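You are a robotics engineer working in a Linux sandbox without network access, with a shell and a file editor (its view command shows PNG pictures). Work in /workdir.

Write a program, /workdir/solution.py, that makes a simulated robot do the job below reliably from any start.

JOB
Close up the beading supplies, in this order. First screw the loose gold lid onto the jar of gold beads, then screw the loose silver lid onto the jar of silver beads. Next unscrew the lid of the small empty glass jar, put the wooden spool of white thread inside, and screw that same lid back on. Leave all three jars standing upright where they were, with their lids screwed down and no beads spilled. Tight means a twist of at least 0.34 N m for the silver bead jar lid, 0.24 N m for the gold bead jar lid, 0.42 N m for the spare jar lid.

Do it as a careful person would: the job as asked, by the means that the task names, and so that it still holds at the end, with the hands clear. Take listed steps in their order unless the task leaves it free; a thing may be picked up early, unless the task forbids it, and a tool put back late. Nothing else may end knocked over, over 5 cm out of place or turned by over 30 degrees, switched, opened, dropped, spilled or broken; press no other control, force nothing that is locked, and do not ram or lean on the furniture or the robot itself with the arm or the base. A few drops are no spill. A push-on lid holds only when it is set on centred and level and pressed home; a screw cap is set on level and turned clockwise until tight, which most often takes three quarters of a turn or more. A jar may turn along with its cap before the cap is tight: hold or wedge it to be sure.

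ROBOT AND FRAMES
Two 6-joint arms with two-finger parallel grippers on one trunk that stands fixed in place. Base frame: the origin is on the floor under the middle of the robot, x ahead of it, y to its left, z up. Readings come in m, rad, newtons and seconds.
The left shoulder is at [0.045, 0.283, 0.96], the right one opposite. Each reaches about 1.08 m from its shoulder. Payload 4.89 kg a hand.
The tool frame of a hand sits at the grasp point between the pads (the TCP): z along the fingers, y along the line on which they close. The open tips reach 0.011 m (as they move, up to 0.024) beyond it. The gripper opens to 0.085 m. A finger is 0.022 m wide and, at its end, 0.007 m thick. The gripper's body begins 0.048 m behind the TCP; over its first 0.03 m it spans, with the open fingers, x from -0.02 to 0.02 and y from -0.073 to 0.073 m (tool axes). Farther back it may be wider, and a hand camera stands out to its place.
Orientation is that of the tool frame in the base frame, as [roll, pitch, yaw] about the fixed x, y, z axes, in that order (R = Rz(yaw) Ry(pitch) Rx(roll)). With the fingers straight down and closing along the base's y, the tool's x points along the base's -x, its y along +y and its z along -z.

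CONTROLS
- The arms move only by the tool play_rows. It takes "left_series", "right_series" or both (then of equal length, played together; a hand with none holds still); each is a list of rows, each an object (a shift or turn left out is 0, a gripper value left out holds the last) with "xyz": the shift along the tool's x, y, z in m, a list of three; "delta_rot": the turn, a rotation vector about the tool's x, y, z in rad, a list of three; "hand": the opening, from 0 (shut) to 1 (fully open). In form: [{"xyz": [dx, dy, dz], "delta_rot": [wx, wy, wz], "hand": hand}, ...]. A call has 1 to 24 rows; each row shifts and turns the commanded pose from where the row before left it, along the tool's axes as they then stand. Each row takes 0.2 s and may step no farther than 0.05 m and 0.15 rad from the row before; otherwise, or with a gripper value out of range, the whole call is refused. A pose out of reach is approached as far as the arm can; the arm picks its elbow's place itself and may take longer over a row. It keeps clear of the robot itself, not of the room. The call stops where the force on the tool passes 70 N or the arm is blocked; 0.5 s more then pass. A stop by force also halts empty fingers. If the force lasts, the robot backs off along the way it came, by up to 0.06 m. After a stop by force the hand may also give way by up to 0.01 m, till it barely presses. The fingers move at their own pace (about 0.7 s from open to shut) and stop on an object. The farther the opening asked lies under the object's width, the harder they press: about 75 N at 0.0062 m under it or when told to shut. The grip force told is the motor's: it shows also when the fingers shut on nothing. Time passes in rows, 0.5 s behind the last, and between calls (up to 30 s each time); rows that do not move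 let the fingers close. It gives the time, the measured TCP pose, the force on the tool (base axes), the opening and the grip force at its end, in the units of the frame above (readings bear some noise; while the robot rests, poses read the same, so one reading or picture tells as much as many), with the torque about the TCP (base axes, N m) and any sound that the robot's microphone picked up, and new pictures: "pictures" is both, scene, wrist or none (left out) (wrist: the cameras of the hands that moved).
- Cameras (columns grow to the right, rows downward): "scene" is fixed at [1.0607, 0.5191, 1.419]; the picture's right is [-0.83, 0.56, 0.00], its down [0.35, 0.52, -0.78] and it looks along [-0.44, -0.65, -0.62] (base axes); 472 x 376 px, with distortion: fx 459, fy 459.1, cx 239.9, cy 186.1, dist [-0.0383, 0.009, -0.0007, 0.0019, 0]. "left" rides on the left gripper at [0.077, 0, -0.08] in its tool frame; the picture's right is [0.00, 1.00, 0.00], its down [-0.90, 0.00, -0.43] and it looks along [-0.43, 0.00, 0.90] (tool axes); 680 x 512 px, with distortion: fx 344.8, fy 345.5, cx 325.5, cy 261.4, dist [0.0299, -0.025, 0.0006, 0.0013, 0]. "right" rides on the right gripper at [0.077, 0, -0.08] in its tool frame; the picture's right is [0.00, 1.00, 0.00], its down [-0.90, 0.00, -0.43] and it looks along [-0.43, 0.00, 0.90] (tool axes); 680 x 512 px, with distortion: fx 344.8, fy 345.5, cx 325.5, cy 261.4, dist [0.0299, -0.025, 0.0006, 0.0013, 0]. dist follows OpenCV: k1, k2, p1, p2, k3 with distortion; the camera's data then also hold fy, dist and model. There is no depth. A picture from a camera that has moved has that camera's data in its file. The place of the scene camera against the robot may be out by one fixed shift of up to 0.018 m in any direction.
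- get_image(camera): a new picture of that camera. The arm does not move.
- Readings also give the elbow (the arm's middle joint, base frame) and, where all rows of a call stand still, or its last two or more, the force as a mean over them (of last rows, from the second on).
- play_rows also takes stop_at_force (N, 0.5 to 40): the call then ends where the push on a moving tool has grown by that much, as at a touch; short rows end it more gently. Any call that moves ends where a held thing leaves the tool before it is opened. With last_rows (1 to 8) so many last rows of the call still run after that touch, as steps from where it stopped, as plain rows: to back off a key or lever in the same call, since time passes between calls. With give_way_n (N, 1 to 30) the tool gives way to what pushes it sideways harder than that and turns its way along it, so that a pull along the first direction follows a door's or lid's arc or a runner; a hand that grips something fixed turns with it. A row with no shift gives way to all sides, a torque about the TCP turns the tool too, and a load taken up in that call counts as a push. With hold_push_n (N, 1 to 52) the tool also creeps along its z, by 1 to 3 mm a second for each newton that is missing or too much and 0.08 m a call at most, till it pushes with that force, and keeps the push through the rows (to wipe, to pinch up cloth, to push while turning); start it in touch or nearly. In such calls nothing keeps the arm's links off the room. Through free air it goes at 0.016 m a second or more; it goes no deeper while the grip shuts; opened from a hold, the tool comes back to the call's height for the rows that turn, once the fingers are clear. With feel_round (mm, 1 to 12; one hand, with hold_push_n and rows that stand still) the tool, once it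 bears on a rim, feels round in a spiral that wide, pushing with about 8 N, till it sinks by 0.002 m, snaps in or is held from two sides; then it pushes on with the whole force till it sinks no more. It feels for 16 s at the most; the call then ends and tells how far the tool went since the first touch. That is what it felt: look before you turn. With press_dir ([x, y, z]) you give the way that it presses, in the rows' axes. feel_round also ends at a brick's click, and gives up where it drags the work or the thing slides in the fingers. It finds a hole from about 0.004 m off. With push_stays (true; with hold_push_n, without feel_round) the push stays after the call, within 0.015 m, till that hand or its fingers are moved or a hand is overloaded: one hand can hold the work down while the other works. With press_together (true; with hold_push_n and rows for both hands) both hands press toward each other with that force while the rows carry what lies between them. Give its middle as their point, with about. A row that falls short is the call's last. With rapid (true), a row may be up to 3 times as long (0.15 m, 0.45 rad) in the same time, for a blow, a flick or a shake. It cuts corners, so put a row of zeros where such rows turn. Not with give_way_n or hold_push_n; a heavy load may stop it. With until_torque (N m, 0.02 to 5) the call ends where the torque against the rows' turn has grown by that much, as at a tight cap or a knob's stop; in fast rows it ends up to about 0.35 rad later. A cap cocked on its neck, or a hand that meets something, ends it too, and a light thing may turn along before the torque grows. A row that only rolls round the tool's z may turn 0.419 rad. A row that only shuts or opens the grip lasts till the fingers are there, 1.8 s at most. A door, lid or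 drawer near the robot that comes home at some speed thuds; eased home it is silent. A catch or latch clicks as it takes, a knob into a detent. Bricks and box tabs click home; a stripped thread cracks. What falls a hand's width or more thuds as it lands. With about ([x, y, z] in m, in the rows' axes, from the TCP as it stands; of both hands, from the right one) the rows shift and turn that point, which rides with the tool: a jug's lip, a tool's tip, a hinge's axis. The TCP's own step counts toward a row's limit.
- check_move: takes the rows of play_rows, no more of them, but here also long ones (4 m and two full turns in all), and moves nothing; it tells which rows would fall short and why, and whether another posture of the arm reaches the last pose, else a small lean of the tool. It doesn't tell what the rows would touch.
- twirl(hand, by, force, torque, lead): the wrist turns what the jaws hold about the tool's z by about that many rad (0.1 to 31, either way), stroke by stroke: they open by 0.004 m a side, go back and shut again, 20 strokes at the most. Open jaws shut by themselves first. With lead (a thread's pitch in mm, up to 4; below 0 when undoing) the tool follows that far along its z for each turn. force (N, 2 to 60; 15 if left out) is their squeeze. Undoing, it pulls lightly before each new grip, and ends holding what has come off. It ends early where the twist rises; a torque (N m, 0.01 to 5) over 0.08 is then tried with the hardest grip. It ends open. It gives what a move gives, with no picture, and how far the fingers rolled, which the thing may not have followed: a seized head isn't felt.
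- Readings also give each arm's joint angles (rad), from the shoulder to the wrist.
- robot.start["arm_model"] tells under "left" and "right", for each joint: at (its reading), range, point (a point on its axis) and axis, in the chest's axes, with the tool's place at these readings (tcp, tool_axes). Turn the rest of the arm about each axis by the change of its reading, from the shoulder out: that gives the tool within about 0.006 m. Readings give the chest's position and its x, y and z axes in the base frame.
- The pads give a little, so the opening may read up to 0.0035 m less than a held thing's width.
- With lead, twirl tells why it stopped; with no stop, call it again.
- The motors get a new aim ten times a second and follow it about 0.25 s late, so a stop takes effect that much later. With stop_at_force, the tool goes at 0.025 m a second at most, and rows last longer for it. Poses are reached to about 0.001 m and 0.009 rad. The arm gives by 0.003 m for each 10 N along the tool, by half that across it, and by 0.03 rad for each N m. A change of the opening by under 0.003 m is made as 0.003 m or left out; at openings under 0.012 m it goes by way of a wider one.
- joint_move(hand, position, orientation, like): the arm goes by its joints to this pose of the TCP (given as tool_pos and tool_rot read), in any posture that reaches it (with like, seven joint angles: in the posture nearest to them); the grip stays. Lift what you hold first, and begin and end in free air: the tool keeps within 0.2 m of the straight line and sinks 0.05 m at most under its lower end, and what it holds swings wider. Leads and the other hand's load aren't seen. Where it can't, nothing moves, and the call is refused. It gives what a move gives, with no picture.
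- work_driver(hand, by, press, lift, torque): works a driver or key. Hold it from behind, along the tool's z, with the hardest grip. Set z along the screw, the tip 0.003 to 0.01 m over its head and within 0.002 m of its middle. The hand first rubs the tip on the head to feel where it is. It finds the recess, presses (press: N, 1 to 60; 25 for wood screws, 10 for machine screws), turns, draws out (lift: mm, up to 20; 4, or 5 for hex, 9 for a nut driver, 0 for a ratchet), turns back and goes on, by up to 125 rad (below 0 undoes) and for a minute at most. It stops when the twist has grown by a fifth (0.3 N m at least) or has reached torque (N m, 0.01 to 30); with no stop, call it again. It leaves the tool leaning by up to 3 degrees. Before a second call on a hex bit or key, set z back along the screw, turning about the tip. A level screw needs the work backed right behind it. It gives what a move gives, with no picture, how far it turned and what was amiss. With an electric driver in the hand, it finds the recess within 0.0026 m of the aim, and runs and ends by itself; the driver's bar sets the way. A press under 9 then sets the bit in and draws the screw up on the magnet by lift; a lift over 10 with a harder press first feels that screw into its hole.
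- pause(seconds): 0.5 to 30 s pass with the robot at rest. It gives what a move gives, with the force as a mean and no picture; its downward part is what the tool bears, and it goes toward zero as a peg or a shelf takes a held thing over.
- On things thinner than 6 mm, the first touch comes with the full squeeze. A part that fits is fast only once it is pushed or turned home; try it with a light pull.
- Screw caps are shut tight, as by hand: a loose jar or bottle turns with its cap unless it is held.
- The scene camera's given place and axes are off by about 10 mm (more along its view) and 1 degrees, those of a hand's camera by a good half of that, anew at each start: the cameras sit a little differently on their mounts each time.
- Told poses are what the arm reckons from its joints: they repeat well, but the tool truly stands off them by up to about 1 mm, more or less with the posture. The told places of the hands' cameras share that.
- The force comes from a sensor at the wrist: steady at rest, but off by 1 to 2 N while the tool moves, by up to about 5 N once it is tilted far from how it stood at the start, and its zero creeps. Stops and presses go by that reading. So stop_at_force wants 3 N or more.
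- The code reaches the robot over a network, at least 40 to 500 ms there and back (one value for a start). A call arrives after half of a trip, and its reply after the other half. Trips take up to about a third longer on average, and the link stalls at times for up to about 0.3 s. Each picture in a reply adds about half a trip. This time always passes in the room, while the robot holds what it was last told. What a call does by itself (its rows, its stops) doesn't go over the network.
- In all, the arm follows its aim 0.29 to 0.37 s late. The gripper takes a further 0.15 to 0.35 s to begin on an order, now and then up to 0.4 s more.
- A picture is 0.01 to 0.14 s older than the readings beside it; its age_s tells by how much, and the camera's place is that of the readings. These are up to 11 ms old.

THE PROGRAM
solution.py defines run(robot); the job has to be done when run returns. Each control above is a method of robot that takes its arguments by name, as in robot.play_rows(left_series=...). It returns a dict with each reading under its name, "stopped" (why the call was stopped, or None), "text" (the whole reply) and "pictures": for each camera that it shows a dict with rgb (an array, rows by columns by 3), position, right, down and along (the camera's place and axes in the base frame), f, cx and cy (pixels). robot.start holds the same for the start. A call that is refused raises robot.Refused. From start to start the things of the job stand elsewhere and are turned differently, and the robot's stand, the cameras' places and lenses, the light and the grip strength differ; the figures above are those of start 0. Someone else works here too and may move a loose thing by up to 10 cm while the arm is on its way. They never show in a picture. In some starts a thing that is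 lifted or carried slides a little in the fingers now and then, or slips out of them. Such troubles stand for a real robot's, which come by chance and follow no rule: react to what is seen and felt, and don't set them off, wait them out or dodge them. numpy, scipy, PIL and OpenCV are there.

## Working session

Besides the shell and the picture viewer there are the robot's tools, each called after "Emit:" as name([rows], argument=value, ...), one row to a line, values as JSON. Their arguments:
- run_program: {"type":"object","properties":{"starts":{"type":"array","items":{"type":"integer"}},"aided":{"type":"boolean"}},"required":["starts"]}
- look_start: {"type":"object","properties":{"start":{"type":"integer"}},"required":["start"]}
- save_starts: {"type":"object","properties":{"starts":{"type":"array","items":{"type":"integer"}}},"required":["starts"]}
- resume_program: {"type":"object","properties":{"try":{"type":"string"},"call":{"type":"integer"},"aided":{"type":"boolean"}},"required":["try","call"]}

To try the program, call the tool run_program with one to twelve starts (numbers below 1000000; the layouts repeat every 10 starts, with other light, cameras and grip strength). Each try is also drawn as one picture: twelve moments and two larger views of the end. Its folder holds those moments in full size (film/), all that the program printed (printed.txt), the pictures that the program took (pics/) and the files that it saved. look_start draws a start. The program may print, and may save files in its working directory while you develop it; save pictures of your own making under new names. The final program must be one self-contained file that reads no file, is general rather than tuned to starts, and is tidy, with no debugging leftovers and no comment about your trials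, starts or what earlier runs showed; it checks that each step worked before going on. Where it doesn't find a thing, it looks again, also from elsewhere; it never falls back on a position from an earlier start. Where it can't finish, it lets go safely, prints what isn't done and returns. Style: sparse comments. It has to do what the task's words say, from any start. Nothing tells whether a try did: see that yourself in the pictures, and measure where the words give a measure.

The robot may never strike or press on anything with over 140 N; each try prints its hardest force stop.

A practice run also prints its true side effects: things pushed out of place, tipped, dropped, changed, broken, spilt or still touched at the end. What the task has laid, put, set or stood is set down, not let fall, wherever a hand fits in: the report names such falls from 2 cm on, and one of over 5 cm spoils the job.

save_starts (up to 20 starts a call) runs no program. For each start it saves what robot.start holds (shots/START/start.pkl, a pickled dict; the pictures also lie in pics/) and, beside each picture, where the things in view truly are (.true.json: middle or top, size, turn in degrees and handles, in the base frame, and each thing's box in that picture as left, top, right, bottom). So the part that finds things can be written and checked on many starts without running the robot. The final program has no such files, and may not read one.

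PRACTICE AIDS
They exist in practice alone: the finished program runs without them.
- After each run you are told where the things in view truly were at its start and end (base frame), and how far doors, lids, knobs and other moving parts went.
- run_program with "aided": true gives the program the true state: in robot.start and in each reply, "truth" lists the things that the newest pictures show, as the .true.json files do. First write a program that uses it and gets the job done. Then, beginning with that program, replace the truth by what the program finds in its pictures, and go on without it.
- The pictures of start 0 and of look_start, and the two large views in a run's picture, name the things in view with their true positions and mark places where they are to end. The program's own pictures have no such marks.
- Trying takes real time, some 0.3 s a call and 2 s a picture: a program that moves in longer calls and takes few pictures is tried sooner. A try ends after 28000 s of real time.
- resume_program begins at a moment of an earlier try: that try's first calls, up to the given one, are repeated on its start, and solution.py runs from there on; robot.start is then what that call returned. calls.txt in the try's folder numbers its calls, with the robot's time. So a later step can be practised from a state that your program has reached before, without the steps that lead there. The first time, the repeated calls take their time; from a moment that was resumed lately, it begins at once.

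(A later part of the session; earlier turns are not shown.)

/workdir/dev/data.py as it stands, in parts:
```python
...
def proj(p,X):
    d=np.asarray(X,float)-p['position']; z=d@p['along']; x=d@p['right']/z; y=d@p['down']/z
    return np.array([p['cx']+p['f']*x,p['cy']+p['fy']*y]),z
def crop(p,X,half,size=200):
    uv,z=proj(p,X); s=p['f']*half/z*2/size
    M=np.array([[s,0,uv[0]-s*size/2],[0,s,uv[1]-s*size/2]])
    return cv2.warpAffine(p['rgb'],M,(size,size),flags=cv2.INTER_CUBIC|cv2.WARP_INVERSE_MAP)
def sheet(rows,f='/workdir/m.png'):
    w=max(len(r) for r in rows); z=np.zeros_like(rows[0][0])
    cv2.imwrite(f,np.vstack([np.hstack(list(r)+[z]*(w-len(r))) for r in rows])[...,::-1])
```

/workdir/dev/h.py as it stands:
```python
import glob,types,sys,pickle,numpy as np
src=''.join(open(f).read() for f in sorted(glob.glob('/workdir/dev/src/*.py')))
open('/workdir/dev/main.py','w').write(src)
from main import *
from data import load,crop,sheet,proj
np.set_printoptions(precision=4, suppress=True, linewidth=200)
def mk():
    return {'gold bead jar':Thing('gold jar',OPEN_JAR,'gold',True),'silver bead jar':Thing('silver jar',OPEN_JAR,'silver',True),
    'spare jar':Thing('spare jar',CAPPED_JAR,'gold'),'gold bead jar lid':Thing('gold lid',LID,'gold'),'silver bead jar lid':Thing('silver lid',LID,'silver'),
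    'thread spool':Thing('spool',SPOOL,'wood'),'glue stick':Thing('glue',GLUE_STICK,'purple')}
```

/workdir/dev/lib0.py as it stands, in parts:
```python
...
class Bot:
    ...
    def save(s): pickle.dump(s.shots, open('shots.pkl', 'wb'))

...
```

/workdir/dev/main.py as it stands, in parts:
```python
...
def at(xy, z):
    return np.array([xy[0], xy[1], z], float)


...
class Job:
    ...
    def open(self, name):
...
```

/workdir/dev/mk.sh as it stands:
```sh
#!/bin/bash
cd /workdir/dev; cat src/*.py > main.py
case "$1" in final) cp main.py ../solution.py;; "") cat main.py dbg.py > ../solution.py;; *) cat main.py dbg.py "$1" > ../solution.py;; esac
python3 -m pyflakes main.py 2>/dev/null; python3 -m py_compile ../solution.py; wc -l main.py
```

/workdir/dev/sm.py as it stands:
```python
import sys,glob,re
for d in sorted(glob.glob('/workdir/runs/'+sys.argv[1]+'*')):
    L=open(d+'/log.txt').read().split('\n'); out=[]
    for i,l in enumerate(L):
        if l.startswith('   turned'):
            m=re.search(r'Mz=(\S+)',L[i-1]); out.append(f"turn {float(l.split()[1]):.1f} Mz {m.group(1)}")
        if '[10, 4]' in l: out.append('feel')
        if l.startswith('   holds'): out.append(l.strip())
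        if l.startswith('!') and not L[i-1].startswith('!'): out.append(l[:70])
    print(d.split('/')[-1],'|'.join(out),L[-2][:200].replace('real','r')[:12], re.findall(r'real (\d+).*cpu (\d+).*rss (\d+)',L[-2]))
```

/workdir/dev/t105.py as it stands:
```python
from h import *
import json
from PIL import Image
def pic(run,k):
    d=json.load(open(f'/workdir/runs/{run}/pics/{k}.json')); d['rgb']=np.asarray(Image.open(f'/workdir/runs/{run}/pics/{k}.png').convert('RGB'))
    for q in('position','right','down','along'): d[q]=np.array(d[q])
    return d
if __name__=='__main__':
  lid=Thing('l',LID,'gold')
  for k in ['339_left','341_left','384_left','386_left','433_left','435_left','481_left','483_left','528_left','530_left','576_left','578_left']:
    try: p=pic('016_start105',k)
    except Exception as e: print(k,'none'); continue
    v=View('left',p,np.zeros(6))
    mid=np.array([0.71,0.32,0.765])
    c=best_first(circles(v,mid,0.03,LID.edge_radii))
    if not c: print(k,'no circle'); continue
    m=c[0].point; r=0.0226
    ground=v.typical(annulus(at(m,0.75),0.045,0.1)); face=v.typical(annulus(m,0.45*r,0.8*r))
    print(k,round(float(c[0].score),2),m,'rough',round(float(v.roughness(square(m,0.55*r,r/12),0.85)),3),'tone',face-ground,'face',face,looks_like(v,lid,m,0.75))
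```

Emit:
run_program(starts=[105,107], aided=true)

```text
start 105: the program ran to its end; ended at 722 s after 328 calls; force stops 0; side effects: none; picture: runs/017_start105/film.png
truly, at the start (base frame, m): gold bead jar middle [0.734, 0.088, 0.791], turned 44.0 degrees; silver bead jar middle [0.793, -0.358, 0.791], turned 147.0 degrees; spare jar middle [0.8, 0.283, 0.791], turned -90.0 degrees; thread spool middle [0.859, 0.361, 0.771], turned 89.0 degrees; spare jar lid middle [0.8, 0.283, 0.829], turned -90.0 degrees; glue stick middle [0.77, 0.403, 0.798], turned -90.0 degrees; silver bead jar lid middle [0.75, -0.217, 0.757], turned -90.0 degrees; gold bead jar lid middle [0.75, -0.017, 0.757], turned -90.0 degrees
truly, at the end (base frame, m): gold bead jar middle [0.735, 0.088, 0.791], turned 44.0 degrees; silver bead jar middle [0.793, -0.357, 0.791], turned 148.0 degrees; spare jar middle [0.8, 0.284, 0.791], turned -90.0 degrees; thread spool middle [0.799, 0.285, 0.775], turned 89.0 degrees; glue stick middle [0.77, 0.403, 0.798], turned -90.0 degrees; silver bead jar lid middle [0.793, -0.357, 0.829], turned 3.0 degrees; spare jar lid middle [0.8, 0.284, 0.829], turned -71.0 degrees; colored pencil middle [0.785, 0.734, 0.753], turned -117.0 degrees
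truly, parts that move: red album page turns from 0 (shut) to 180 (open) degrees: 180.5 at the start, 180.5 to 180.5 on the way, 180.5 at the end; album cover turns from 0 (shut) to 180 (open) degrees: 180.5 at the start, 180.5 to 180.5 on the way, 180.5 at the end; embosser crank turns from 0 (shut) to 1800 (open) degrees: 0 at the start, 0 to 0 on the way, 0 at the end; embosser pressure plate turns from 0 (shut) to 105 (open) degrees: -0 at the start, -0 to -0 on the way, -0 at the end; embosser bed slides from 0 (shut) to 188 (open) mm: 0 at the start, 0 to 0 on the way, 0 at the end; striped album page turns from 0 (shut) to 180 (open) degrees: -0 at the start, -0 to -0 on the way, -0 at the end; olive album page turns from 0 (shut) to 180 (open) degrees: -0 at the start, -0 to -0 on the way, -0 at the end; brown album page turns from 0 (shut) to 180 (open) degrees: -0 at the start, -0 to -0 on the way, -0 at the end
All three jars are closed.

start 107: the program ran to its end; ended at 764 s after 319 calls; force stops 0; side effects: none; picture: runs/017_start107/film.png
truly, at the start (base frame, m): gold bead jar middle [0.837, -0.115, 0.791], turned 42.0 degrees; silver bead jar middle [0.714, 0.076, 0.791], turned -165.0 degrees; spare jar middle [0.719, 0.25, 0.791], turned -90.0 degrees; thread spool middle [0.781, 0.22, 0.771], turned -120.0 degrees; spare jar lid middle [0.719, 0.25, 0.829], turned -90.0 degrees; silver bead jar lid middle [0.669, -0.25, 0.757], turned -90.0 degrees; glue stick middle [0.689, 0.37, 0.798], turned -90.0 degrees; gold bead jar lid middle [0.669, -0.05, 0.757], turned -90.0 degrees
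truly, at the end (base frame, m): gold bead jar middle [0.837, -0.116, 0.791], turned 41.0 degrees; silver bead jar middle [0.714, 0.075, 0.791], turned -165.0 degrees; spare jar middle [0.719, 0.251, 0.791], turned -94.0 degrees; thread spool middle [0.719, 0.251, 0.775], turned -125.0 degrees; glue stick middle [0.689, 0.37, 0.798], turned -90.0 degrees; spare jar lid middle [0.719, 0.251, 0.829], turned -62.0 degrees; colored pencil middle [0.735, 0.734, 0.753], turned -117.0 degrees
truly, parts that move: hole punch lever turns from 0 (shut) to 22 (open) degrees: -0 at the start, -0 to -0 on the way, -0 at the end; red album page turns from 0 (shut) to 180 (open) degrees: 180.5 at the start, 180.5 to 180.5 on the way, 180.5 at the end; album cover turns from 0 (shut) to 180 (open) degrees: 180.5 at the start, 180.5 to 180.5 on the way, 180.5 at the end; striped album page turns from 0 (shut) to 180 (open) degrees: -0 at the start, -0 to -0 on the way, -0 at the end; olive album page turns from 0 (shut) to 180 (open) degrees: -0 at the start, -0 to -0 on the way, -0 at the end; brown album page turns from 0 (shut) to 180 (open) degrees: -0 at the start, -0 to -0 on the way, -0 at the end; embosser crank turns from 0 (shut) to 1800 (open) degrees: 0 at the start, 0 to 0 on the way, 0 at the end; embosser pressure plate turns from 0 (shut) to 105 (open) degrees: -0 at the start, -0 to -0 on the way, -0 at the end
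All three jars are closed.
```

```bash
cd /workdir/dev; python3 sm.py 017; grep -A11 ">start_thread" ../runs/017_start107/log.txt | cut -c1-200; cat st.py; python3 st.py 017; python3 st.py 015
```

```text
017_start105 turn 4.4 Mz 0.43|turn 4.3 Mz 0.6|holds True|turn 4.3 Mz 0.74 calls 328 ti [('1553', '59', '296064')]
017_start107 turn 4.4 Mz 0.44|turn 4.3 Mz 0.59|holds True|turn 4.3 Mz 0.73 calls 319 ti [('1668', '54', '284172')]
>start_thread ['right', 'jar of gold beads', 'gold lid', '', '']
   #86 215s/569 r play5 [] p=[ 0.6751 -0.1409  0.8945] yaw=0.60 F=[-0.4, -0.5, -0.1] Mz=0.0 w=0.0454  
   #87 220s/578 r play19 [] p=[ 0.8367 -0.1151  0.8948] yaw=-3.12 F=[-0.4, -1.0, 0.0] Mz=0.0 w=0.0454  
   #88 222s/583 r play3 [7] p=[ 0.8377 -0.1161  0.8684] yaw=-3.12 F=[-0.2, -0.4, 0.7] Mz=0.02 w=0.0454  
   #89 225s/587 r play16 [3.5] p=[ 0.8383 -0.1156  0.8573] yaw=-3.12 F=[-0.1, -0.8, 1.5] Mz=0.01 w=0.0454 stopped in row 9 (right hand): FORCE; the  
   #90 227s/593 r play7 [8] p=[ 0.8383 -0.1155  0.8571] yaw=-3.12 F=[-0.7, -1.1, 8.2] Mz=0.03 w=0.0454  
   #91 233s/605 r play7 [8, 4] p=[ 0.8354 -0.1159  0.8492] yaw=-3.12 F=[0.4, 0.1, 1.2] Mz=0.01 w=0.0454 stopped in row 7 (right hand): it sank and bears again, or is held from two sides; the com ['the
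   #92 237s/617 r play17 [6, 0.14] p=[ 0.8361 -0.1147  0.8485] yaw=1.85 F=[2.0, 3.0, 5.4] Mz=0.05 w=0.0454  
   #93 239s/622 r play7 [9] p=[ 0.8365 -0.1153  0.8511] yaw=1.84 F=[0.5, 1.0, -0.9] Mz=0.01 w=0.0454 stopped in row 7 (right hand): FORCE; the  
   #94 240s/624 r play1 [] p=[ 0.8359 -0.1152  0.8497] yaw=1.85 F=[1.6, -0.6, 2.5] Mz=-0.05 w=0.0454  
>tighten ['right', 'jar of gold beads', '', '']
   #95 242s/627 r play3 [] p=[ 0.8353 -0.1149  0.8487] yaw=1.85 F=[0.1, 0.0, 0.0] Mz=0.01 w=0.0551  
--
>start_thread ['right', 'jar of silver beads', 'silver lid', '', '']
   #146 360s/855 r play5 [] p=[ 0.6687 -0.2509  0.8951] yaw=3.00 F=[-0.2, 0.1, -0.6] Mz=-0.01 w=0.0454  
   #147 363s/863 r play9 [] p=[0.7153 0.0759 0.8941] yaw=-2.94 F=[-0.3, -0.3, 0.1] Mz=0.01 w=0.0454  
   #148 365s/867 r play3 [7] p=[0.7151 0.0756 0.8686] yaw=-2.94 F=[0.1, -0.1, 0.4] Mz=0.01 w=0.0454  
   #149 368s/876 r play16 [3.5] p=[0.7151 0.0757 0.857 ] yaw=-2.94 F=[-0.1, 0.1, 1.0] Mz=0.02 w=0.0454 stopped in row 8 (right hand): FORCE; the  
   #150 370s/882 r play7 [8] p=[0.7153 0.0757 0.8568] yaw=-2.94 F=[-0.5, -0.1, 6.8] Mz=0.01 w=0.0454  
   #151 375s/896 r play7 [8, 4] p=[0.7135 0.075  0.8484] yaw=-2.94 F=[0.2, 0.9, 0.7] Mz=0.0 w=0.0446 stopped in row 7 (right hand): it sank and bears again, or is held from two sides; the com ['the ri
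   #152 380s/910 r play18 [6, 0.14] p=[0.7131 0.075  0.8477] yaw=1.95 F=[0.7, 1.3, 6.1] Mz=0.04 w=0.0446  
   #153 382s/915 r play7 [9] p=[0.7136 0.0755 0.8498] yaw=1.95 F=[-0.7, 0.4, -1.2] Mz=0.01 w=0.0446 stopped in row 7 (right hand): FORCE; the  
   #154 383s/917 r play1 [] p=[0.7135 0.0749 0.849 ] yaw=1.94 F=[1.0, 1.9, 2.6] Mz=0.0 w=0.0446  
>tighten ['right', 'jar of silver beads', '', '']
   #155 385s/921 r play3 [] p=[0.7132 0.0745 0.8478] yaw=1.94 F=[-0.9, -0.3, 0.3] Mz=0.0 w=0.0551  
--
>start_thread ['left', 'spare jar', "spare jar's lid", '', '']
   #280 673s/1472 l play5 [] p=[0.7947 0.3209 0.8945] yaw=-1.79 F=[0.1, -0.3, -0.2] Mz=-0.02 w=0.0454  
   #281 675s/1475 l play3 [] p=[0.7197 0.2523 0.8941] yaw=-1.74 F=[0.4, -0.4, 0.1] Mz=-0.01 w=0.0454  
   #282 677s/1480 l play3 [7] p=[0.7211 0.2518 0.8689] yaw=-1.74 F=[-0.3, -0.1, 0.6] Mz=0.0 w=0.0454  
   #283 679s/1485 l play16 [3.5] p=[0.7208 0.252  0.8575] yaw=-1.74 F=[0.0, -0.4, 1.1] Mz=-0.02 w=0.0454 stopped in row 8 (left hand): FORCE; the c 
   #284 682s/1491 l play7 [8] p=[0.721  0.252  0.8573] yaw=-1.74 F=[-0.8, -0.4, 7.5] Mz=-0.02 w=0.0454  
   #285 685s/1503 l play7 [8, 4] p=[0.7201 0.253  0.8491] yaw=-1.75 F=[-0.1, -0.5, 0.9] Mz=-0.01 w=0.0454 stopped in row 7 (left hand): it sank and bears again, or is held from two sides ['the left to
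   #286 690s/1514 l play16 [6, 0.14] p=[0.7208 0.2521 0.8483] yaw=-2.99 F=[1.9, -1.8, 5.3] Mz=0.01 w=0.0454  
   #287 692s/1521 l play7 [9] p=[0.7206 0.2527 0.8515] yaw=-2.99 F=[0.4, -0.9, -0.9] Mz=0.0 w=0.0454 stopped in row 7 (left hand): FORCE; the c 
   #288 693s/1523 l play1 [] p=[0.7208 0.2524 0.8502] yaw=-3.00 F=[-0.8, -0.6, 3.7] Mz=-0.01 w=0.0454  
>tighten ['left', 'spare jar', '', '']
   #289 695s/1529 l play3 [] p=[0.7209 0.2524 0.8482] yaw=-3.00 F=[0.2, 0.0, 0.4] Mz=-0.01 w=0.0562  
import sys,glob,re
# one line per start_thread: touch z, feel z, stroke z / sweep, pull z, next stroke's z
for d in sorted(glob.glob('/workdir/runs/'+sys.argv[1]+'*')):
    L=open(d+'/log.txt').read().split('\n'); on=False
    for i,l in enumerate(L):
        if l.startswith('>start_thread'): on=True; out=[d[-2:],l.split("'")[5][:6],l.split("'")[1][0]]; y0=0
        elif on and l.startswith(('>tighten','!start')): on=False; print(*out,l[:40] if l[0]=='!' else '')
        elif on:
            m=re.search(r'\[([\d., ]*)\] p=\[\s*(\S+)\s+(\S+)\s+([\d.]+)\s*\] yaw=(\S+)',l)
            if not m: continue
            o,z,y=m.group(1),float(m.group(4))*1000,float(m.group(5))
            if o=='3.5': out.append(f'| touch {z:.1f}'+('' if 'FORCE' in l else ' NONE')); y0=y
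            if o=='10, 4': out.append(f'feel {z:.1f}')
            if o=='6, 0.14': out.append(f'stroke {(y0-y)%6.283:.2f} {z:.1f}')
            if o=='9': out.append('FAST' if 'FORCE' in l else 'loose')
05 gold l r | touch 848.9 stroke 1.40 847.8 FAST 
05 silver r | touch 849.7 stroke 1.15 848.8 FAST 
05 s lid" l | touch 849.4 stroke 1.31 848.6 FAST 
07 gold l r | touch 857.3 stroke 1.31 848.5 FAST 
07 silver r | touch 857.0 stroke 1.39 847.7 FAST 
07 s lid" l | touch 857.5 stroke 1.25 848.3 FAST 
71 gold l r | touch 847.6 stroke 1.40 846.6 FAST 
71 silver r | touch 848.1 stroke 1.07 847.3 FAST 
71 s lid" l | touch 848.1 stroke 1.22 847.4 FAST 
72 gold l r | touch 849.4 stroke 1.39 848.3 FAST 
72 silver r | touch 849.7 stroke 1.40 848.7 FAST 
72 s lid" l | touch 849.5 stroke 0.66 849.0 FAST 
73 gold l r | touch 857.1 stroke 0.90 848.0 FAST 
73 silver r | touch 848.1 stroke 1.40 847.0 FAST 
73 s lid" l | touch 848.2 stroke 1.21 847.6 FAST 
74 gold l l | touch 857.6 stroke 1.40 848.1 FAST 
74 silver r | touch 848.8 stroke 1.39 847.7 FAST 
74 s lid" l | touch 849.1 stroke 1.20 848.3 FAST 
75 gold l r | touch 848.5 stroke 1.40 847.5 FAST 
75 silver r | touch 856.7 stroke 1.35 847.6 FAST 
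75 s lid" l | touch 848.9 stroke 1.11 848.1 FAST 
76 gold l r | touch 849.5 stroke 1.27 848.8 FAST 
76 silver r | touch 849.5 stroke 1.35 848.6 FAST 
76 s lid" r | touch 848.6 stroke 0.98 848.0 FAST 
77 gold l r | touch 850.3 stroke 1.32 849.4 FAST 
77 silver r | touch 850.1 stroke 1.40 849.1 FAST 
77 s lid" l | touch 857.8 stroke 1.27 848.5 FAST 
78 gold l r | touch 849.5 stroke 1.15 848.9 FAST 
78 silver r | touch 849.6 stroke 1.40 848.8 FAST 
78 s lid" l | touch 849.6 stroke 1.40 848.7 FAST 
79 gold l l | touch 849.1 stroke 1.40 848.1 FAST 
79 silver r | touch 849.2 stroke 1.40 848.2 FAST 
79 s lid" l | touch 847.7 stroke 1.38 846.6 FAST 
80 gold l l | touch 850.3 stroke 1.38 849.1 FAST 
80 silver r | touch 849.5 stroke 1.39 848.7 FAST 
80 s lid" l | touch 849.2 stroke 1.40 848.2 FAST 
```

```bash
cd /workdir/dev && ./mk.sh final && cmp main.py ../solution.py && awk 'length>120' ../solution.py | wc -l; grep -nE "truth|pickle|open\(" ../solution.py
```

```text
1228 main.py
0
1104:            self.open(name)
1121:    def open(self, name):
```

Emit:
run_program(starts=[2111,3212,4313,5414,6515,7616,8717,9818,10919,12020])

```text
start 2111: the program ran to its end; ended at 721 s after 326 calls; force stops 0; side effects: none; picture: runs/018_start2111/film.png
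truly, at the start (base frame, m): gold bead jar middle [0.858, 0.019, 0.791], turned 137.0 degrees; silver bead jar middle [0.776, -0.171, 0.791], turned -156.0 degrees; spare jar middle [0.8, 0.203, 0.791], turned -90.0 degrees; thread spool middle [0.723, -0.021, 0.771], turned 102.0 degrees; spare jar lid middle [0.8, 0.203, 0.829], turned -90.0 degrees; glue stick middle [0.77, 0.323, 0.798], turned -90.0 degrees; gold bead jar lid middle [0.75, -0.097, 0.757], turned -90.0 degrees
truly, at the end (base frame, m): gold bead jar middle [0.859, 0.019, 0.791], turned 136.0 degrees; silver bead jar middle [0.776, -0.171, 0.791], turned -157.0 degrees; spare jar middle [0.8, 0.204, 0.791], turned -91.0 degrees; thread spool middle [0.799, 0.204, 0.775], turned 96.0 degrees; glue stick middle [0.77, 0.323, 0.798], turned -90.0 degrees; colored pencil middle [0.785, 0.734, 0.753], turned -117.0 degrees
truly, parts that move: red album page turns from 0 (shut) to 180 (open) degrees: 180.5 at the start, 180.5 to 180.5 on the way, 180.5 at the end; album cover turns from 0 (shut) to 180 (open) degrees: 180.5 at the start, 180.5 to 180.5 on the way, 180.5 at the end; embosser crank turns from 0 (shut) to 1800 (open) degrees: 0 at the start, 0 to 0 on the way, 0 at the end; embosser pressure plate turns from 0 (shut) to 105 (open) degrees: -0 at the start, -0 to -0 on the way, -0 at the end; embosser bed slides from 0 (shut) to 188 (open) mm: 0 at the start, 0 to 0 on the way, 0 at the end; striped album page turns from 0 (shut) to 180 (open) degrees: -0 at the start, -0 to -0 on the way, -0 at the end; olive album page turns from 0 (shut) to 180 (open) degrees: -0 at the start, -0 to -0 on the way, -0 at the end; brown album page turns from 0 (shut) to 180 (open) degrees: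 -0 at the start, -0 to -0 on the way, -0 at the end
All three jars are closed.

start 3212: the program ran to its end; ended at 954 s after 402 calls; force stops 0; side effects: none; picture: runs/018_start3212/film.png
truly, at the start (base frame, m): gold bead jar middle [0.701, -0.047, 0.791], turned 55.0 degrees; silver bead jar middle [0.702, -0.493, 0.791], turned 173.0 degrees; spare jar middle [0.8, 0.083, 0.791], turned -90.0 degrees; thread spool middle [0.856, -0.048, 0.771], turned -75.0 degrees; spare jar lid middle [0.8, 0.083, 0.829], turned -90.0 degrees; glue stick middle [0.77, 0.203, 0.798], turned -90.0 degrees; silver bead jar lid middle [0.75, -0.417, 0.757], turned -90.0 degrees
truly, at the end (base frame, m): gold bead jar middle [0.702, -0.046, 0.791], turned 55.0 degrees; silver bead jar middle [0.703, -0.492, 0.791], turned 169.0 degrees; spare jar middle [0.8, 0.086, 0.791], turned -89.0 degrees; thread spool middle [0.799, 0.085, 0.775], turned -71.0 degrees; silver bead jar lid middle [0.703, -0.492, 0.829], turned 18.0 degrees
truly, parts that move: red album page turns from 0 (shut) to 180 (open) degrees: 180.5 at the start, 180.5 to 180.5 on the way, 180.5 at the end; album cover turns from 0 (shut) to 180 (open) degrees: 180.5 at the start, 180.5 to 180.5 on the way, 180.5 at the end; striped album page turns from 0 (shut) to 180 (open) degrees: -0 at the start, -0 to -0 on the way, -0 at the end; olive album page turns from 0 (shut) to 180 (open) degrees: -0 at the start, -0 to -0 on the way, -0 at the end; brown album page turns from 0 (shut) to 180 (open) degrees: -0 at the start, -0 to -0 on the way, -0 at the end; embosser crank turns from 0 (shut) to 1800 (open) degrees: 0 at the start, 0 to 0 on the way, 0 at the end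; top drawer pedestal drawer slides from 0 (shut) to 455 (open) mm: 0 at the start, 0 to 0 on the way, 0 at the end; embosser bed slides from 0 (shut) to 188 (open) mm: 0 at the start, 0 to 0 on the way, 0 at the end
Looking again: the spool is not where it was.
All three jars are closed.

start 4313: the program ran to its end; ended at 720 s after 312 calls; force stops 0; side effects: none; picture: runs/018_start4313/film.png
truly, at the start (base frame, m): gold bead jar middle [0.828, -0.037, 0.791], turned 16.0 degrees; silver bead jar middle [0.749, 0.09, 0.791], turned 50.0 degrees; spare jar middle [0.8, 0.289, 0.791], turned -90.0 degrees; thread spool middle [0.854, 0.38, 0.771], turned 39.0 degrees; glue stick middle [0.77, 0.409, 0.798], turned -90.0 degrees; spare jar lid middle [0.8, 0.289, 0.829], turned -90.0 degrees; gold bead jar lid middle [0.75, -0.011, 0.757], turned -90.0 degrees; silver bead jar lid middle [0.75, -0.211, 0.757], turned -90.0 degrees; chipboard tag middle [0.985, 0.48, 0.75], turned -2.0 degrees; chipboard card middle [0.995, 0.345, 0.75], turned -87.0 degrees
truly, at the end (base frame, m): gold bead jar middle [0.828, -0.037, 0.791], turned 14.0 degrees; silver bead jar middle [0.75, 0.091, 0.791], turned 48.0 degrees; spare jar middle [0.801, 0.291, 0.791], turned -89.0 degrees; thread spool middle [0.801, 0.29, 0.775], turned 44.0 degrees; glue stick middle [0.77, 0.409, 0.798], turned -90.0 degrees; spare jar lid middle [0.801, 0.291, 0.829], turned -55.0 degrees; colored pencil middle [0.785, 0.734, 0.753], turned -117.0 degrees
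truly, parts that move: red album page turns from 0 (shut) to 180 (open) degrees: 180.5 at the start, 180.5 to 180.5 on the way, 180.5 at the end; album cover turns from 0 (shut) to 180 (open) degrees: 180.5 at the start, 180.5 to 180.5 on the way, 180.5 at the end; embosser crank turns from 0 (shut) to 1800 (open) degrees: 0 at the start, 0 to 0 on the way, 0 at the end; embosser pressure plate turns from 0 (shut) to 105 (open) degrees: -0 at the start, -0 to -0 on the way, -0 at the end; embosser bed slides from 0 (shut) to 188 (open) mm: 0 at the start, 0 to 0 on the way, 0 at the end; striped album page turns from 0 (shut) to 180 (open) degrees: -0 at the start, -0 to -0 on the way, -0 at the end; olive album page turns from 0 (shut) to 180 (open) degrees: -0 at the start, -0 to -0 on the way, -0 at the end; brown album page turns from 0 (shut) to 180 (open) degrees: -0 at the start, -0 to -0 on the way, -0 at the end
All three jars are closed.

start 5414: the program ran to its end; ended at 760 s after 306 calls; force stops 0; side effects: none; picture: runs/018_start5414/film.png
truly, at the start (base frame, m): gold bead jar middle [0.859, 0.104, 0.791], turned -5.0 degrees; silver bead jar middle [0.845, -0.114, 0.791], turned 12.0 degrees; spare jar middle [0.8, 0.208, 0.791], turned -90.0 degrees; thread spool middle [0.897, 0.265, 0.771], turned -28.0 degrees; silver bead jar lid middle [0.75, -0.292, 0.757], turned -90.0 degrees; gold bead jar lid middle [0.75, -0.092, 0.757], turned -90.0 degrees; spare jar lid middle [0.8, 0.208, 0.829], turned -90.0 degrees; glue stick middle [0.77, 0.328, 0.798], turned -90.0 degrees
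truly, at the end (base frame, m): gold bead jar middle [0.86, 0.104, 0.791], turned -6.0 degrees; silver bead jar middle [0.845, -0.115, 0.791], turned 5.0 degrees; spare jar middle [0.8, 0.209, 0.791], turned -91.0 degrees; thread spool middle [0.804, 0.206, 0.775], turned -24.0 degrees; glue stick middle [0.77, 0.328, 0.798], turned -90.0 degrees; spare jar lid middle [0.8, 0.209, 0.829], turned -78.0 degrees
truly, parts that move: red album page turns from 0 (shut) to 180 (open) degrees: 180.5 at the start, 180.5 to 180.5 on the way, 180.5 at the end; album cover turns from 0 (shut) to 180 (open) degrees: 180.5 at the start, 180.5 to 180.5 on the way, 180.5 at the end; embosser crank turns from 0 (shut) to 1800 (open) degrees: 0 at the start, 0 to 0 on the way, 0 at the end; embosser pressure plate turns from 0 (shut) to 105 (open) degrees: -0 at the start, -0 to -0 on the way, -0 at the end; embosser bed slides from 0 (shut) to 188 (open) mm: 0 at the start, 0 to 0 on the way, 0 at the end; embosser roller turns from 0 (shut) to 360 (open) degrees: 0 at the start, 0 to 0 on the way, 0 at the end; striped album page turns from 0 (shut) to 180 (open) degrees: -0 at the start, -0 to -0 on the way, -0 at the end; olive album page turns from 0 (shut) to 180 (open) degrees: -0 at the start, -0 to -0 on the way, -0 at the end
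All three jars are closed.

start 6515: the program ran to its end; ended at 830 s after 339 calls; force stops 0; side effects: none; picture: runs/018_start6515/film.png
truly, at the start (base frame, m): gold bead jar middle [0.734, 0.088, 0.791], turned 44.0 degrees; silver bead jar middle [0.793, -0.358, 0.791], turned 147.0 degrees; spare jar middle [0.8, 0.283, 0.791], turned -90.0 degrees; thread spool middle [0.859, 0.361, 0.771], turned 89.0 degrees; spare jar lid middle [0.8, 0.283, 0.829], turned -90.0 degrees; glue stick middle [0.77, 0.403, 0.798], turned -90.0 degrees; silver bead jar lid middle [0.75, -0.217, 0.757], turned -90.0 degrees; gold bead jar lid middle [0.75, -0.017, 0.757], turned -90.0 degrees
truly, at the end (base frame, m): gold bead jar middle [0.734, 0.087, 0.791], turned 44.0 degrees; silver bead jar middle [0.793, -0.358, 0.791], turned 145.0 degrees; spare jar middle [0.799, 0.282, 0.791], turned -91.0 degrees; thread spool middle [0.799, 0.285, 0.775], turned 93.0 degrees; glue stick middle [0.77, 0.403, 0.798], turned -90.0 degrees; silver bead jar lid middle [0.793, -0.358, 0.829], turned 1.0 degrees; spare jar lid middle [0.799, 0.282, 0.829], turned -36.0 degrees; colored pencil middle [0.785, 0.734, 0.753], turned -117.0 degrees
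truly, parts that move: red album page turns from 0 (shut) to 180 (open) degrees: 180.5 at the start, 180.5 to 180.5 on the way, 180.5 at the end; album cover turns from 0 (shut) to 180 (open) degrees: 180.5 at the start, 180.5 to 180.5 on the way, 180.5 at the end; embosser pressure plate turns from 0 (shut) to 105 (open) degrees: -0 at the start, -0 to -0 on the way, -0 at the end; embosser bed slides from 0 (shut) to 188 (open) mm: 0 at the start, 0 to 0 on the way, 0 at the end; embosser crank turns from 0 (shut) to 1800 (open) degrees: 0 at the start, 0 to 0 on the way, 0 at the end; striped album page turns from 0 (shut) to 180 (open) degrees: -0 at the start, -0 to -0 on the way, -0 at the end; olive album page turns from 0 (shut) to 180 (open) degrees: -0 at the start, -0 to -0 on the way, -0 at the end; brown album page turns from 0 (shut) to 180 (open) degrees: -0 at the start, -0 to -0 on the way, -0 at the end
All three jars are closed.

start 7616: the program ran to its end; ended at 806 s after 362 calls; force stops 0; side effects: none; picture: runs/018_start7616/film.png
truly, at the start (base frame, m): gold bead jar middle [0.891, -0.199, 0.791], turned 161.0 degrees; silver bead jar middle [0.857, -0.4, 0.791], turned -14.0 degrees; spare jar middle [0.8, 0.018, 0.791], turned -90.0 degrees; thread spool middle [0.747, -0.095, 0.771], turned 125.0 degrees; silver bead jar lid middle [0.75, -0.482, 0.757], turned -90.0 degrees; spare jar lid middle [0.8, 0.018, 0.829], turned -90.0 degrees; glue stick middle [0.77, 0.138, 0.798], turned -90.0 degrees; gold bead jar lid middle [0.75, -0.282, 0.757], turned -90.0 degrees
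truly, at the end (base frame, m): gold bead jar middle [0.892, -0.199, 0.791], turned 160.0 degrees; silver bead jar middle [0.858, -0.4, 0.791], turned -12.0 degrees; spare jar middle [0.805, 0.019, 0.791], turned -81.0 degrees; thread spool middle [0.805, 0.018, 0.775], turned 127.0 degrees; silver bead jar lid middle [0.858, -0.4, 0.829], turned 26.0 degrees
truly, parts that move: red album page turns from 0 (shut) to 180 (open) degrees: 180.5 at the start, 180.5 to 180.5 on the way, 180.5 at the end; album cover turns from 0 (shut) to 180 (open) degrees: 180.5 at the start, 180.5 to 180.5 on the way, 180.5 at the end; embosser crank turns from 0 (shut) to 1800 (open) degrees: 0 at the start, 0 to 0 on the way, 0 at the end; striped album page turns from 0 (shut) to 180 (open) degrees: -0 at the start, -0 to -0 on the way, -0 at the end; olive album page turns from 0 (shut) to 180 (open) degrees: -0 at the start, -0 to -0 on the way, -0 at the end; brown album page turns from 0 (shut) to 180 (open) degrees: -0 at the start, -0 to -0 on the way, -0 at the end; embosser pressure plate turns from 0 (shut) to 105 (open) degrees: -0 at the start, -0 to -0 on the way, -0 at the end; embosser bed slides from 0 (shut) to 188 (open) mm: 0 at the start, 0 to 0 on the way, 0 at the end
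All three jars are closed.

start 8717: the program ran to its end; ended at 704 s after 314 calls; force stops 0; side effects: none; picture: runs/018_start8717/film.png
truly, at the start (base frame, m): gold bead jar middle [0.837, -0.115, 0.791], turned 42.0 degrees; silver bead jar middle [0.714, 0.076, 0.791], turned -165.0 degrees; spare jar middle [0.719, 0.25, 0.791], turned -90.0 degrees; thread spool middle [0.781, 0.22, 0.771], turned -120.0 degrees; silver bead jar lid middle [0.669, -0.25, 0.757], turned -90.0 degrees; spare jar lid middle [0.719, 0.25, 0.829], turned -90.0 degrees; glue stick middle [0.689, 0.37, 0.798], turned -90.0 degrees; gold bead jar lid middle [0.669, -0.05, 0.757], turned -90.0 degrees
truly, at the end (base frame, m): gold bead jar middle [0.838, -0.115, 0.791], turned 41.0 degrees; silver bead jar middle [0.714, 0.076, 0.791], turned -165.0 degrees; spare jar middle [0.72, 0.251, 0.791], turned -94.0 degrees; thread spool middle [0.719, 0.251, 0.775], turned -123.0 degrees; glue stick middle [0.689, 0.37, 0.798], turned -90.0 degrees; spare jar lid middle [0.72, 0.251, 0.829], turned -61.0 degrees; colored pencil middle [0.735, 0.734, 0.753], turned -117.0 degrees
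truly, parts that move: hole punch lever turns from 0 (shut) to 22 (open) degrees: -0 at the start, -0 to -0 on the way, -0 at the end; red album page turns from 0 (shut) to 180 (open) degrees: 180.5 at the start, 180.5 to 180.5 on the way, 180.5 at the end; album cover turns from 0 (shut) to 180 (open) degrees: 180.5 at the start, 180.5 to 180.5 on the way, 180.5 at the end; striped album page turns from 0 (shut) to 180 (open) degrees: -0 at the start, -0 to -0 on the way, -0 at the end; olive album page turns from 0 (shut) to 180 (open) degrees: -0 at the start, -0 to -0 on the way, -0 at the end; brown album page turns from 0 (shut) to 180 (open) degrees: -0 at the start, -0 to -0 on the way, -0 at the end; embosser crank turns from 0 (shut) to 1800 (open) degrees: 0 at the start, 0 to 0 on the way, 0 at the end; embosser pressure plate turns from 0 (shut) to 105 (open) degrees: -0 at the start, -0 to -0 on the way, -0 at the end
All three jars are closed.

start 9818: the program ran to its end; ended at 661 s after 322 calls; force stops 0; side effects: none; picture: runs/018_start9818/film.png
truly, at the start (base frame, m): gold bead jar middle [0.883, -0.01, 0.791], turned 131.0 degrees; silver bead jar middle [0.774, -0.02, 0.791], turned 162.0 degrees; spare jar middle [0.8, 0.183, 0.791], turned -90.0 degrees; thread spool middle [0.696, 0.274, 0.771], turned -154.0 degrees; silver bead jar lid middle [0.75, -0.317, 0.757], turned -90.0 degrees; gold bead jar lid middle [0.75, -0.117, 0.757], turned -90.0 degrees; glue stick middle [0.77, 0.303, 0.798], turned -90.0 degrees; spare jar lid middle [0.8, 0.183, 0.829], turned -90.0 degrees
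truly, at the end (base frame, m): gold bead jar middle [0.885, -0.011, 0.791], turned 133.0 degrees; silver bead jar middle [0.776, -0.02, 0.791], turned 161.0 degrees; spare jar middle [0.803, 0.181, 0.791], turned -90.0 degrees; thread spool middle [0.801, 0.187, 0.775], turned -149.0 degrees; glue stick middle [0.77, 0.303, 0.798], turned -90.0 degrees; colored pencil middle [0.785, 0.734, 0.753], turned -117.0 degrees
truly, parts that move: red album page turns from 0 (shut) to 180 (open) degrees: 180.5 at the start, 180.5 to 180.5 on the way, 180.5 at the end; album cover turns from 0 (shut) to 180 (open) degrees: 180.5 at the start, 180.5 to 180.5 on the way, 180.5 at the end; embosser crank turns from 0 (shut) to 1800 (open) degrees: 0 at the start, 0 to 0 on the way, 0 at the end; embosser pressure plate turns from 0 (shut) to 105 (open) degrees: -0 at the start, -0 to -0 on the way, -0 at the end; embosser bed slides from 0 (shut) to 188 (open) mm: 0 at the start, 0 to 0 on the way, 0 at the end; striped album page turns from 0 (shut) to 180 (open) degrees: -0 at the start, -0 to -0 on the way, -0 at the end; olive album page turns from 0 (shut) to 180 (open) degrees: -0 at the start, -0 to -0 on the way, -0 at the end; brown album page turns from 0 (shut) to 180 (open) degrees: -0 at the start, -0 to -0 on the way, -0 at the end
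All three jars are closed.

start 10919: the program ran to its end; ended at 728 s after 314 calls; force stops 0; side effects: none; picture: runs/018_start10919/film.png
truly, at the start (base frame, m): gold bead jar middle [0.672, -0.086, 0.791], turned -32.0 degrees; silver bead jar middle [0.833, -0.122, 0.791], turned -20.0 degrees; spare jar middle [0.75, 0.306, 0.791], turned -90.0 degrees; thread spool middle [0.682, 0.102, 0.771], turned 138.0 degrees; silver bead jar lid middle [0.7, -0.194, 0.757], turned -90.0 degrees; spare jar lid middle [0.75, 0.306, 0.829], turned -90.0 degrees; gold bead jar lid middle [0.7, 0.006, 0.757], turned -90.0 degrees; glue stick middle [0.72, 0.426, 0.798], turned -90.0 degrees
truly, at the end (base frame, m): gold bead jar middle [0.672, -0.086, 0.791], turned -31.0 degrees; silver bead jar middle [0.832, -0.123, 0.791], turned -23.0 degrees; spare jar middle [0.747, 0.305, 0.791], turned -83.0 degrees; thread spool middle [0.747, 0.305, 0.775], turned 136.0 degrees; glue stick middle [0.72, 0.426, 0.798], turned -90.0 degrees; spare jar lid middle [0.747, 0.305, 0.829], turned -33.0 degrees
truly, parts that move: hole punch lever turns from 0 (shut) to 22 (open) degrees: -0 at the start, -0 to -0 on the way, -0 at the end; red album page turns from 0 (shut) to 180 (open) degrees: 180.5 at the start, 180.5 to 180.5 on the way, 180.5 at the end; album cover turns from 0 (shut) to 180 (open) degrees: 180.5 at the start, 180.5 to 180.5 on the way, 180.5 at the end; striped album page turns from 0 (shut) to 180 (open) degrees: -0 at the start, -0 to -0 on the way, -0 at the end; embosser crank turns from 0 (shut) to 1800 (open) degrees: 0 at the start, 0 to 0 on the way, 0 at the end; embosser pressure plate turns from 0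 (shut) to 105 (open) degrees: -0 at the start, -0 to -0 on the way, -0 at the end; embosser bed slides from 0 (shut) to 188 (open) mm: 0 at the start, 0 to 0 on the way, 0 at the end; olive album page turns from 0 (shut) to 180 (open) degrees: -0 at the start, -0 to -0 on the way, -0 at the end
Looking again: the spool is not where it was.
All three jars are closed.

start 12020: the program ran to its end; ended at 753 s after 327 calls; force stops 0; side effects: none; picture: runs/018_start12020/film.png
truly, at the start (base frame, m): gold bead jar middle [0.706, -0.158, 0.791], turned 86.0 degrees; silver bead jar middle [0.887, -0.289, 0.791], turned -68.0 degrees; spare jar middle [0.8, 0.218, 0.791], turned -90.0 degrees; thread spool middle [0.72, 0.099, 0.771], turned 18.0 degrees; spare jar lid middle [0.8, 0.218, 0.829], turned -90.0 degrees; glue stick middle [0.77, 0.338, 0.798], turned -90.0 degrees; silver bead jar lid middle [0.75, -0.282, 0.757], turned -90.0 degrees; gold bead jar lid middle [0.75, -0.082, 0.757], turned -90.0 degrees
truly, at the end (base frame, m): gold bead jar middle [0.706, -0.159, 0.791], turned 86.0 degrees; silver bead jar middle [0.888, -0.289, 0.791], turned -68.0 degrees; spare jar middle [0.8, 0.219, 0.791], turned -90.0 degrees; thread spool middle [0.799, 0.217, 0.775], turned 20.0 degrees; glue stick middle [0.77, 0.338, 0.798], turned -90.0 degrees; spare jar lid middle [0.8, 0.219, 0.829], turned 41.0 degrees; gold bead jar lid middle [0.706, -0.159, 0.829], turned 5.0 degrees
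truly, parts that move: red album page turns from 0 (shut) to 180 (open) degrees: 180.5 at the start, 180.5 to 180.5 on the way, 180.5 at the end; album cover turns from 0 (shut) to 180 (open) degrees: 180.5 at the start, 180.5 to 180.5 on the way, 180.5 at the end; embosser pressure plate turns from 0 (shut) to 105 (open) degrees: -0 at the start, -0 to -0 on the way, -0 at the end; embosser bed slides from 0 (shut) to 188 (open) mm: 0 at the start, 0 to 0 on the way, 0 at the end; embosser crank turns from 0 (shut) to 1800 (open) degrees: 0 at the start, 0 to 0 on the way, 0 at the end; striped album page turns from 0 (shut) to 180 (open) degrees: -0 at the start, -0 to -0 on the way, -0 at the end; olive album page turns from 0 (shut) to 180 (open) degrees: -0 at the start, -0 to -0 on the way, -0 at the end; brown album page turns from 0 (shut) to 180 (open) degrees: -0 at the start, -0 to -0 on the way, -0 at the end
All three jars are closed.
```

```bash
cd /workdir/dev; ls ../runs/018_start2111/film | tr '\n' ' '; cat > t21.py <<'EOF'
from t105 import *
import os,re
END={2111:[(.859,.019),(.776,-.171),(.8,.204)],3212:[(.702,-.046),(.703,-.492),(.8,.086)],4313:[(.828,-.037),(.75,.091),(.801,.291)],5414:[(.86,.104),(.845,-.115),(.8,.209)],6515:[(.734,.087),(.793,-.358),(.799,.282)],7616:[(.892,-.199),(.858,-.4),(.805,.019)],8717:[(.838,-.115),(.714,.076),(.72,.251)],9818:[(.885,-.011),(.776,-.02),(.803,.181)],10919:[(.672,-.086),(.832,-.123),(.747,.305)],12020:[(.706,-.159),(.888,-.289),(.8,.219)]}
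cols=[]
for s,js in END.items():
    run=f'018_start{s}'; p=pic(run,'000_scene'); d=f'/workdir/runs/{run}/film'
    fs=sorted(f for f in os.listdir(d) if f.endswith(('.png','.jpg')))
    im=np.asarray(Image.open(d+'/'+fs[-1]).convert('RGB'))
    if im.shape!=p['rgb'].shape: print(fs[-1],im.shape,p['rgb'].shape); im=cv2.resize(im,p['rgb'].shape[1::-1])
    p['rgb']=np.clip(im*1.4,0,255).astype(np.uint8); p.setdefault('fy',p['f'])
    cols.append([crop(p,at(j,0.795),0.075,140) for j in js])
sheet(list(zip(*cols)))
rows=[]
for s,xy in ((3212,(.856,-.048)),(10919,(.682,.102))):
    run=f'018_start{s}'; row=[]
    for k in sorted(f[:-4] for f in os.listdir(f'/workdir/runs/{run}/pics') if f.endswith('.png') and 'scene' not in f):
        p=pic(run,k); uv,z=proj(p,at(xy,0.79))
        if 0<z<0.25 and 200<uv[0]<480 and 100<uv[1]<380 and int(k[:3])>150:
            print(s,k); row.append(cv2.resize(p['rgb'],(340,256)))
    rows.append(row[:4])
sheet(rows,'/workdir/m2.png')
EOF
python3 t21.py
```

```text
00_0s.png 01_26s.png 02_72s.png 03_104s.png 04_138s.png 05_180s.png 06_229s.png 07_289s.png 08_363s.png 09_476s.png 10_595s.png 11_721s.png 11_721s.png (400, 640, 3) (376, 472, 3)
11_954s.png (400, 640, 3) (376, 472, 3)
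11_720s.png (400, 640, 3) (376, 472, 3)
11_760s.png (400, 640, 3) (376, 472, 3)
11_830s.png (400, 640, 3) (376, 472, 3)
11_806s.png (400, 640, 3) (376, 472, 3)
11_704s.png (400, 640, 3) (376, 472, 3)
11_661s.png (400, 640, 3) (376, 472, 3)
11_728s.png (400, 640, 3) (376, 472, 3)
11_753s.png (400, 640, 3) (376, 472, 3)
3212 307_right
3212 309_right
3212 320_left
3212 348_right
3212 360_left
10919 253_left
10919 256_left
```

View /workdir/m.png

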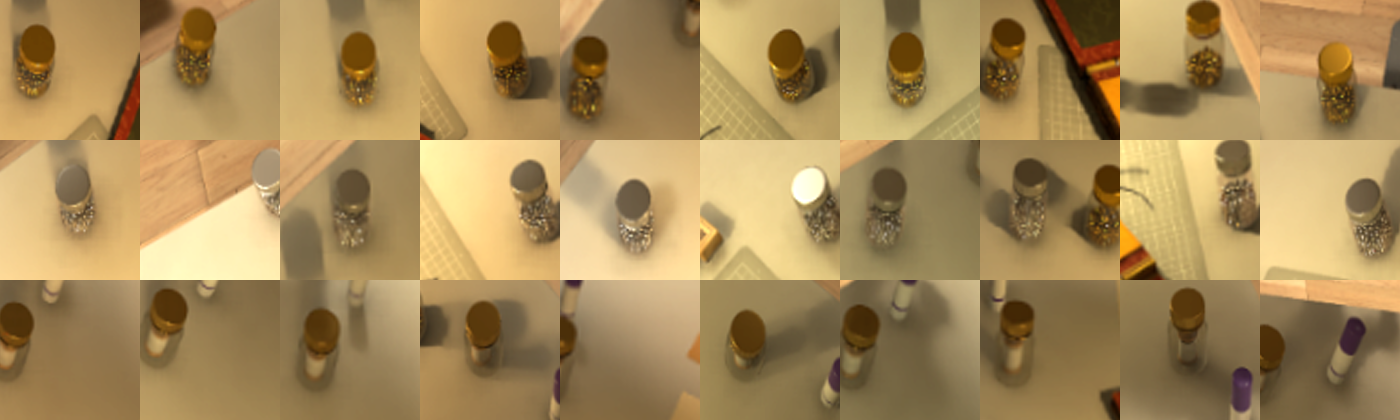

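View /workdir/m2.png

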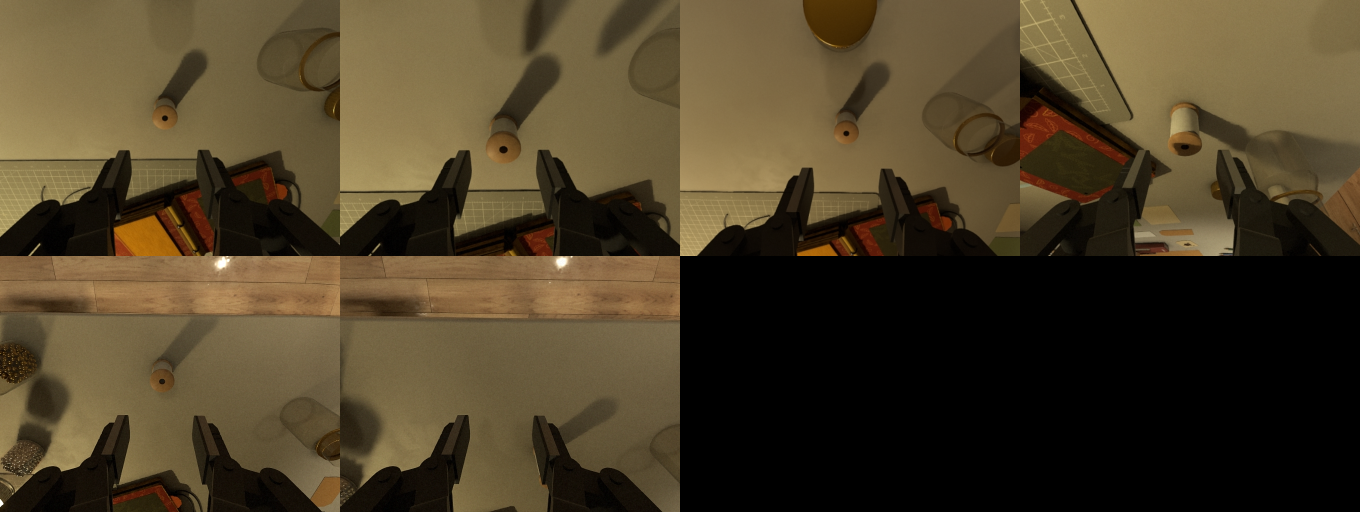

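```bash
cd /workdir/runs/018_start3212/pics; ls *.png | awk -F_ '$1>=318 && $1<=326' | tr '\n' ' '; python3 -c "
from PIL import Image
import glob
fs=[f for f in sorted(glob.glob('*.png')) if 318<=int(f[:3])<=326][:2]
W=Image.new('RGB',(510*2,384))
for i,k in enumerate(fs): W.paste(Image.open(k).resize((510,384)),(i*510,0))
W.save('/workdir/m2.png')
"; cmp /workdir/solution.py /workdir/runs/018_start3212/solution.py && echo same; grep -n "^ *#" /workdir/solution.py
```

```text
320_left.png 323_left.png same
85:# Seeing
89:# Ranges of yellowness and redness, against those of the table.
260:    # A hand's shadow can spoil colour and texture, so a clear outline will do right where the thing is expected.
305:# The arms
476:# Planning
713:# The job
715:# The rows of places that the table is surveyed from: x, height and yaw.
718:# Yaw, shift in the tool's x and y, and height of the views that a camera's mount is worked out from.
745:    # Looking
866:    # Handling
985:    # Lids
1144:    # The spool
```

View /workdir/m2.png

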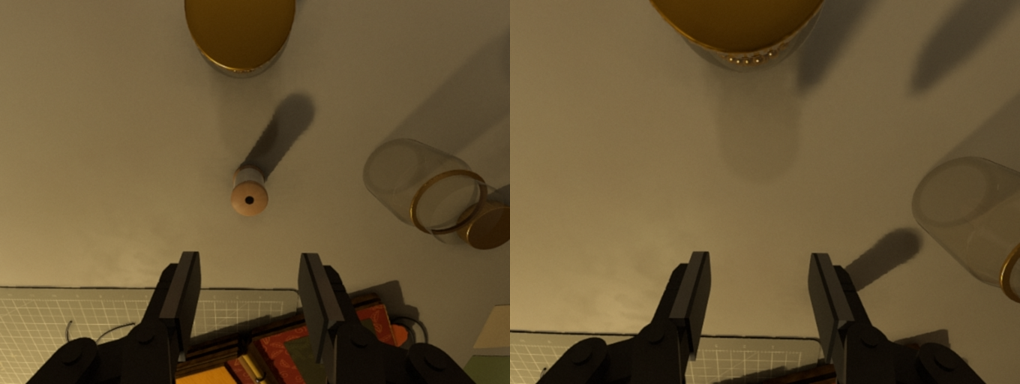

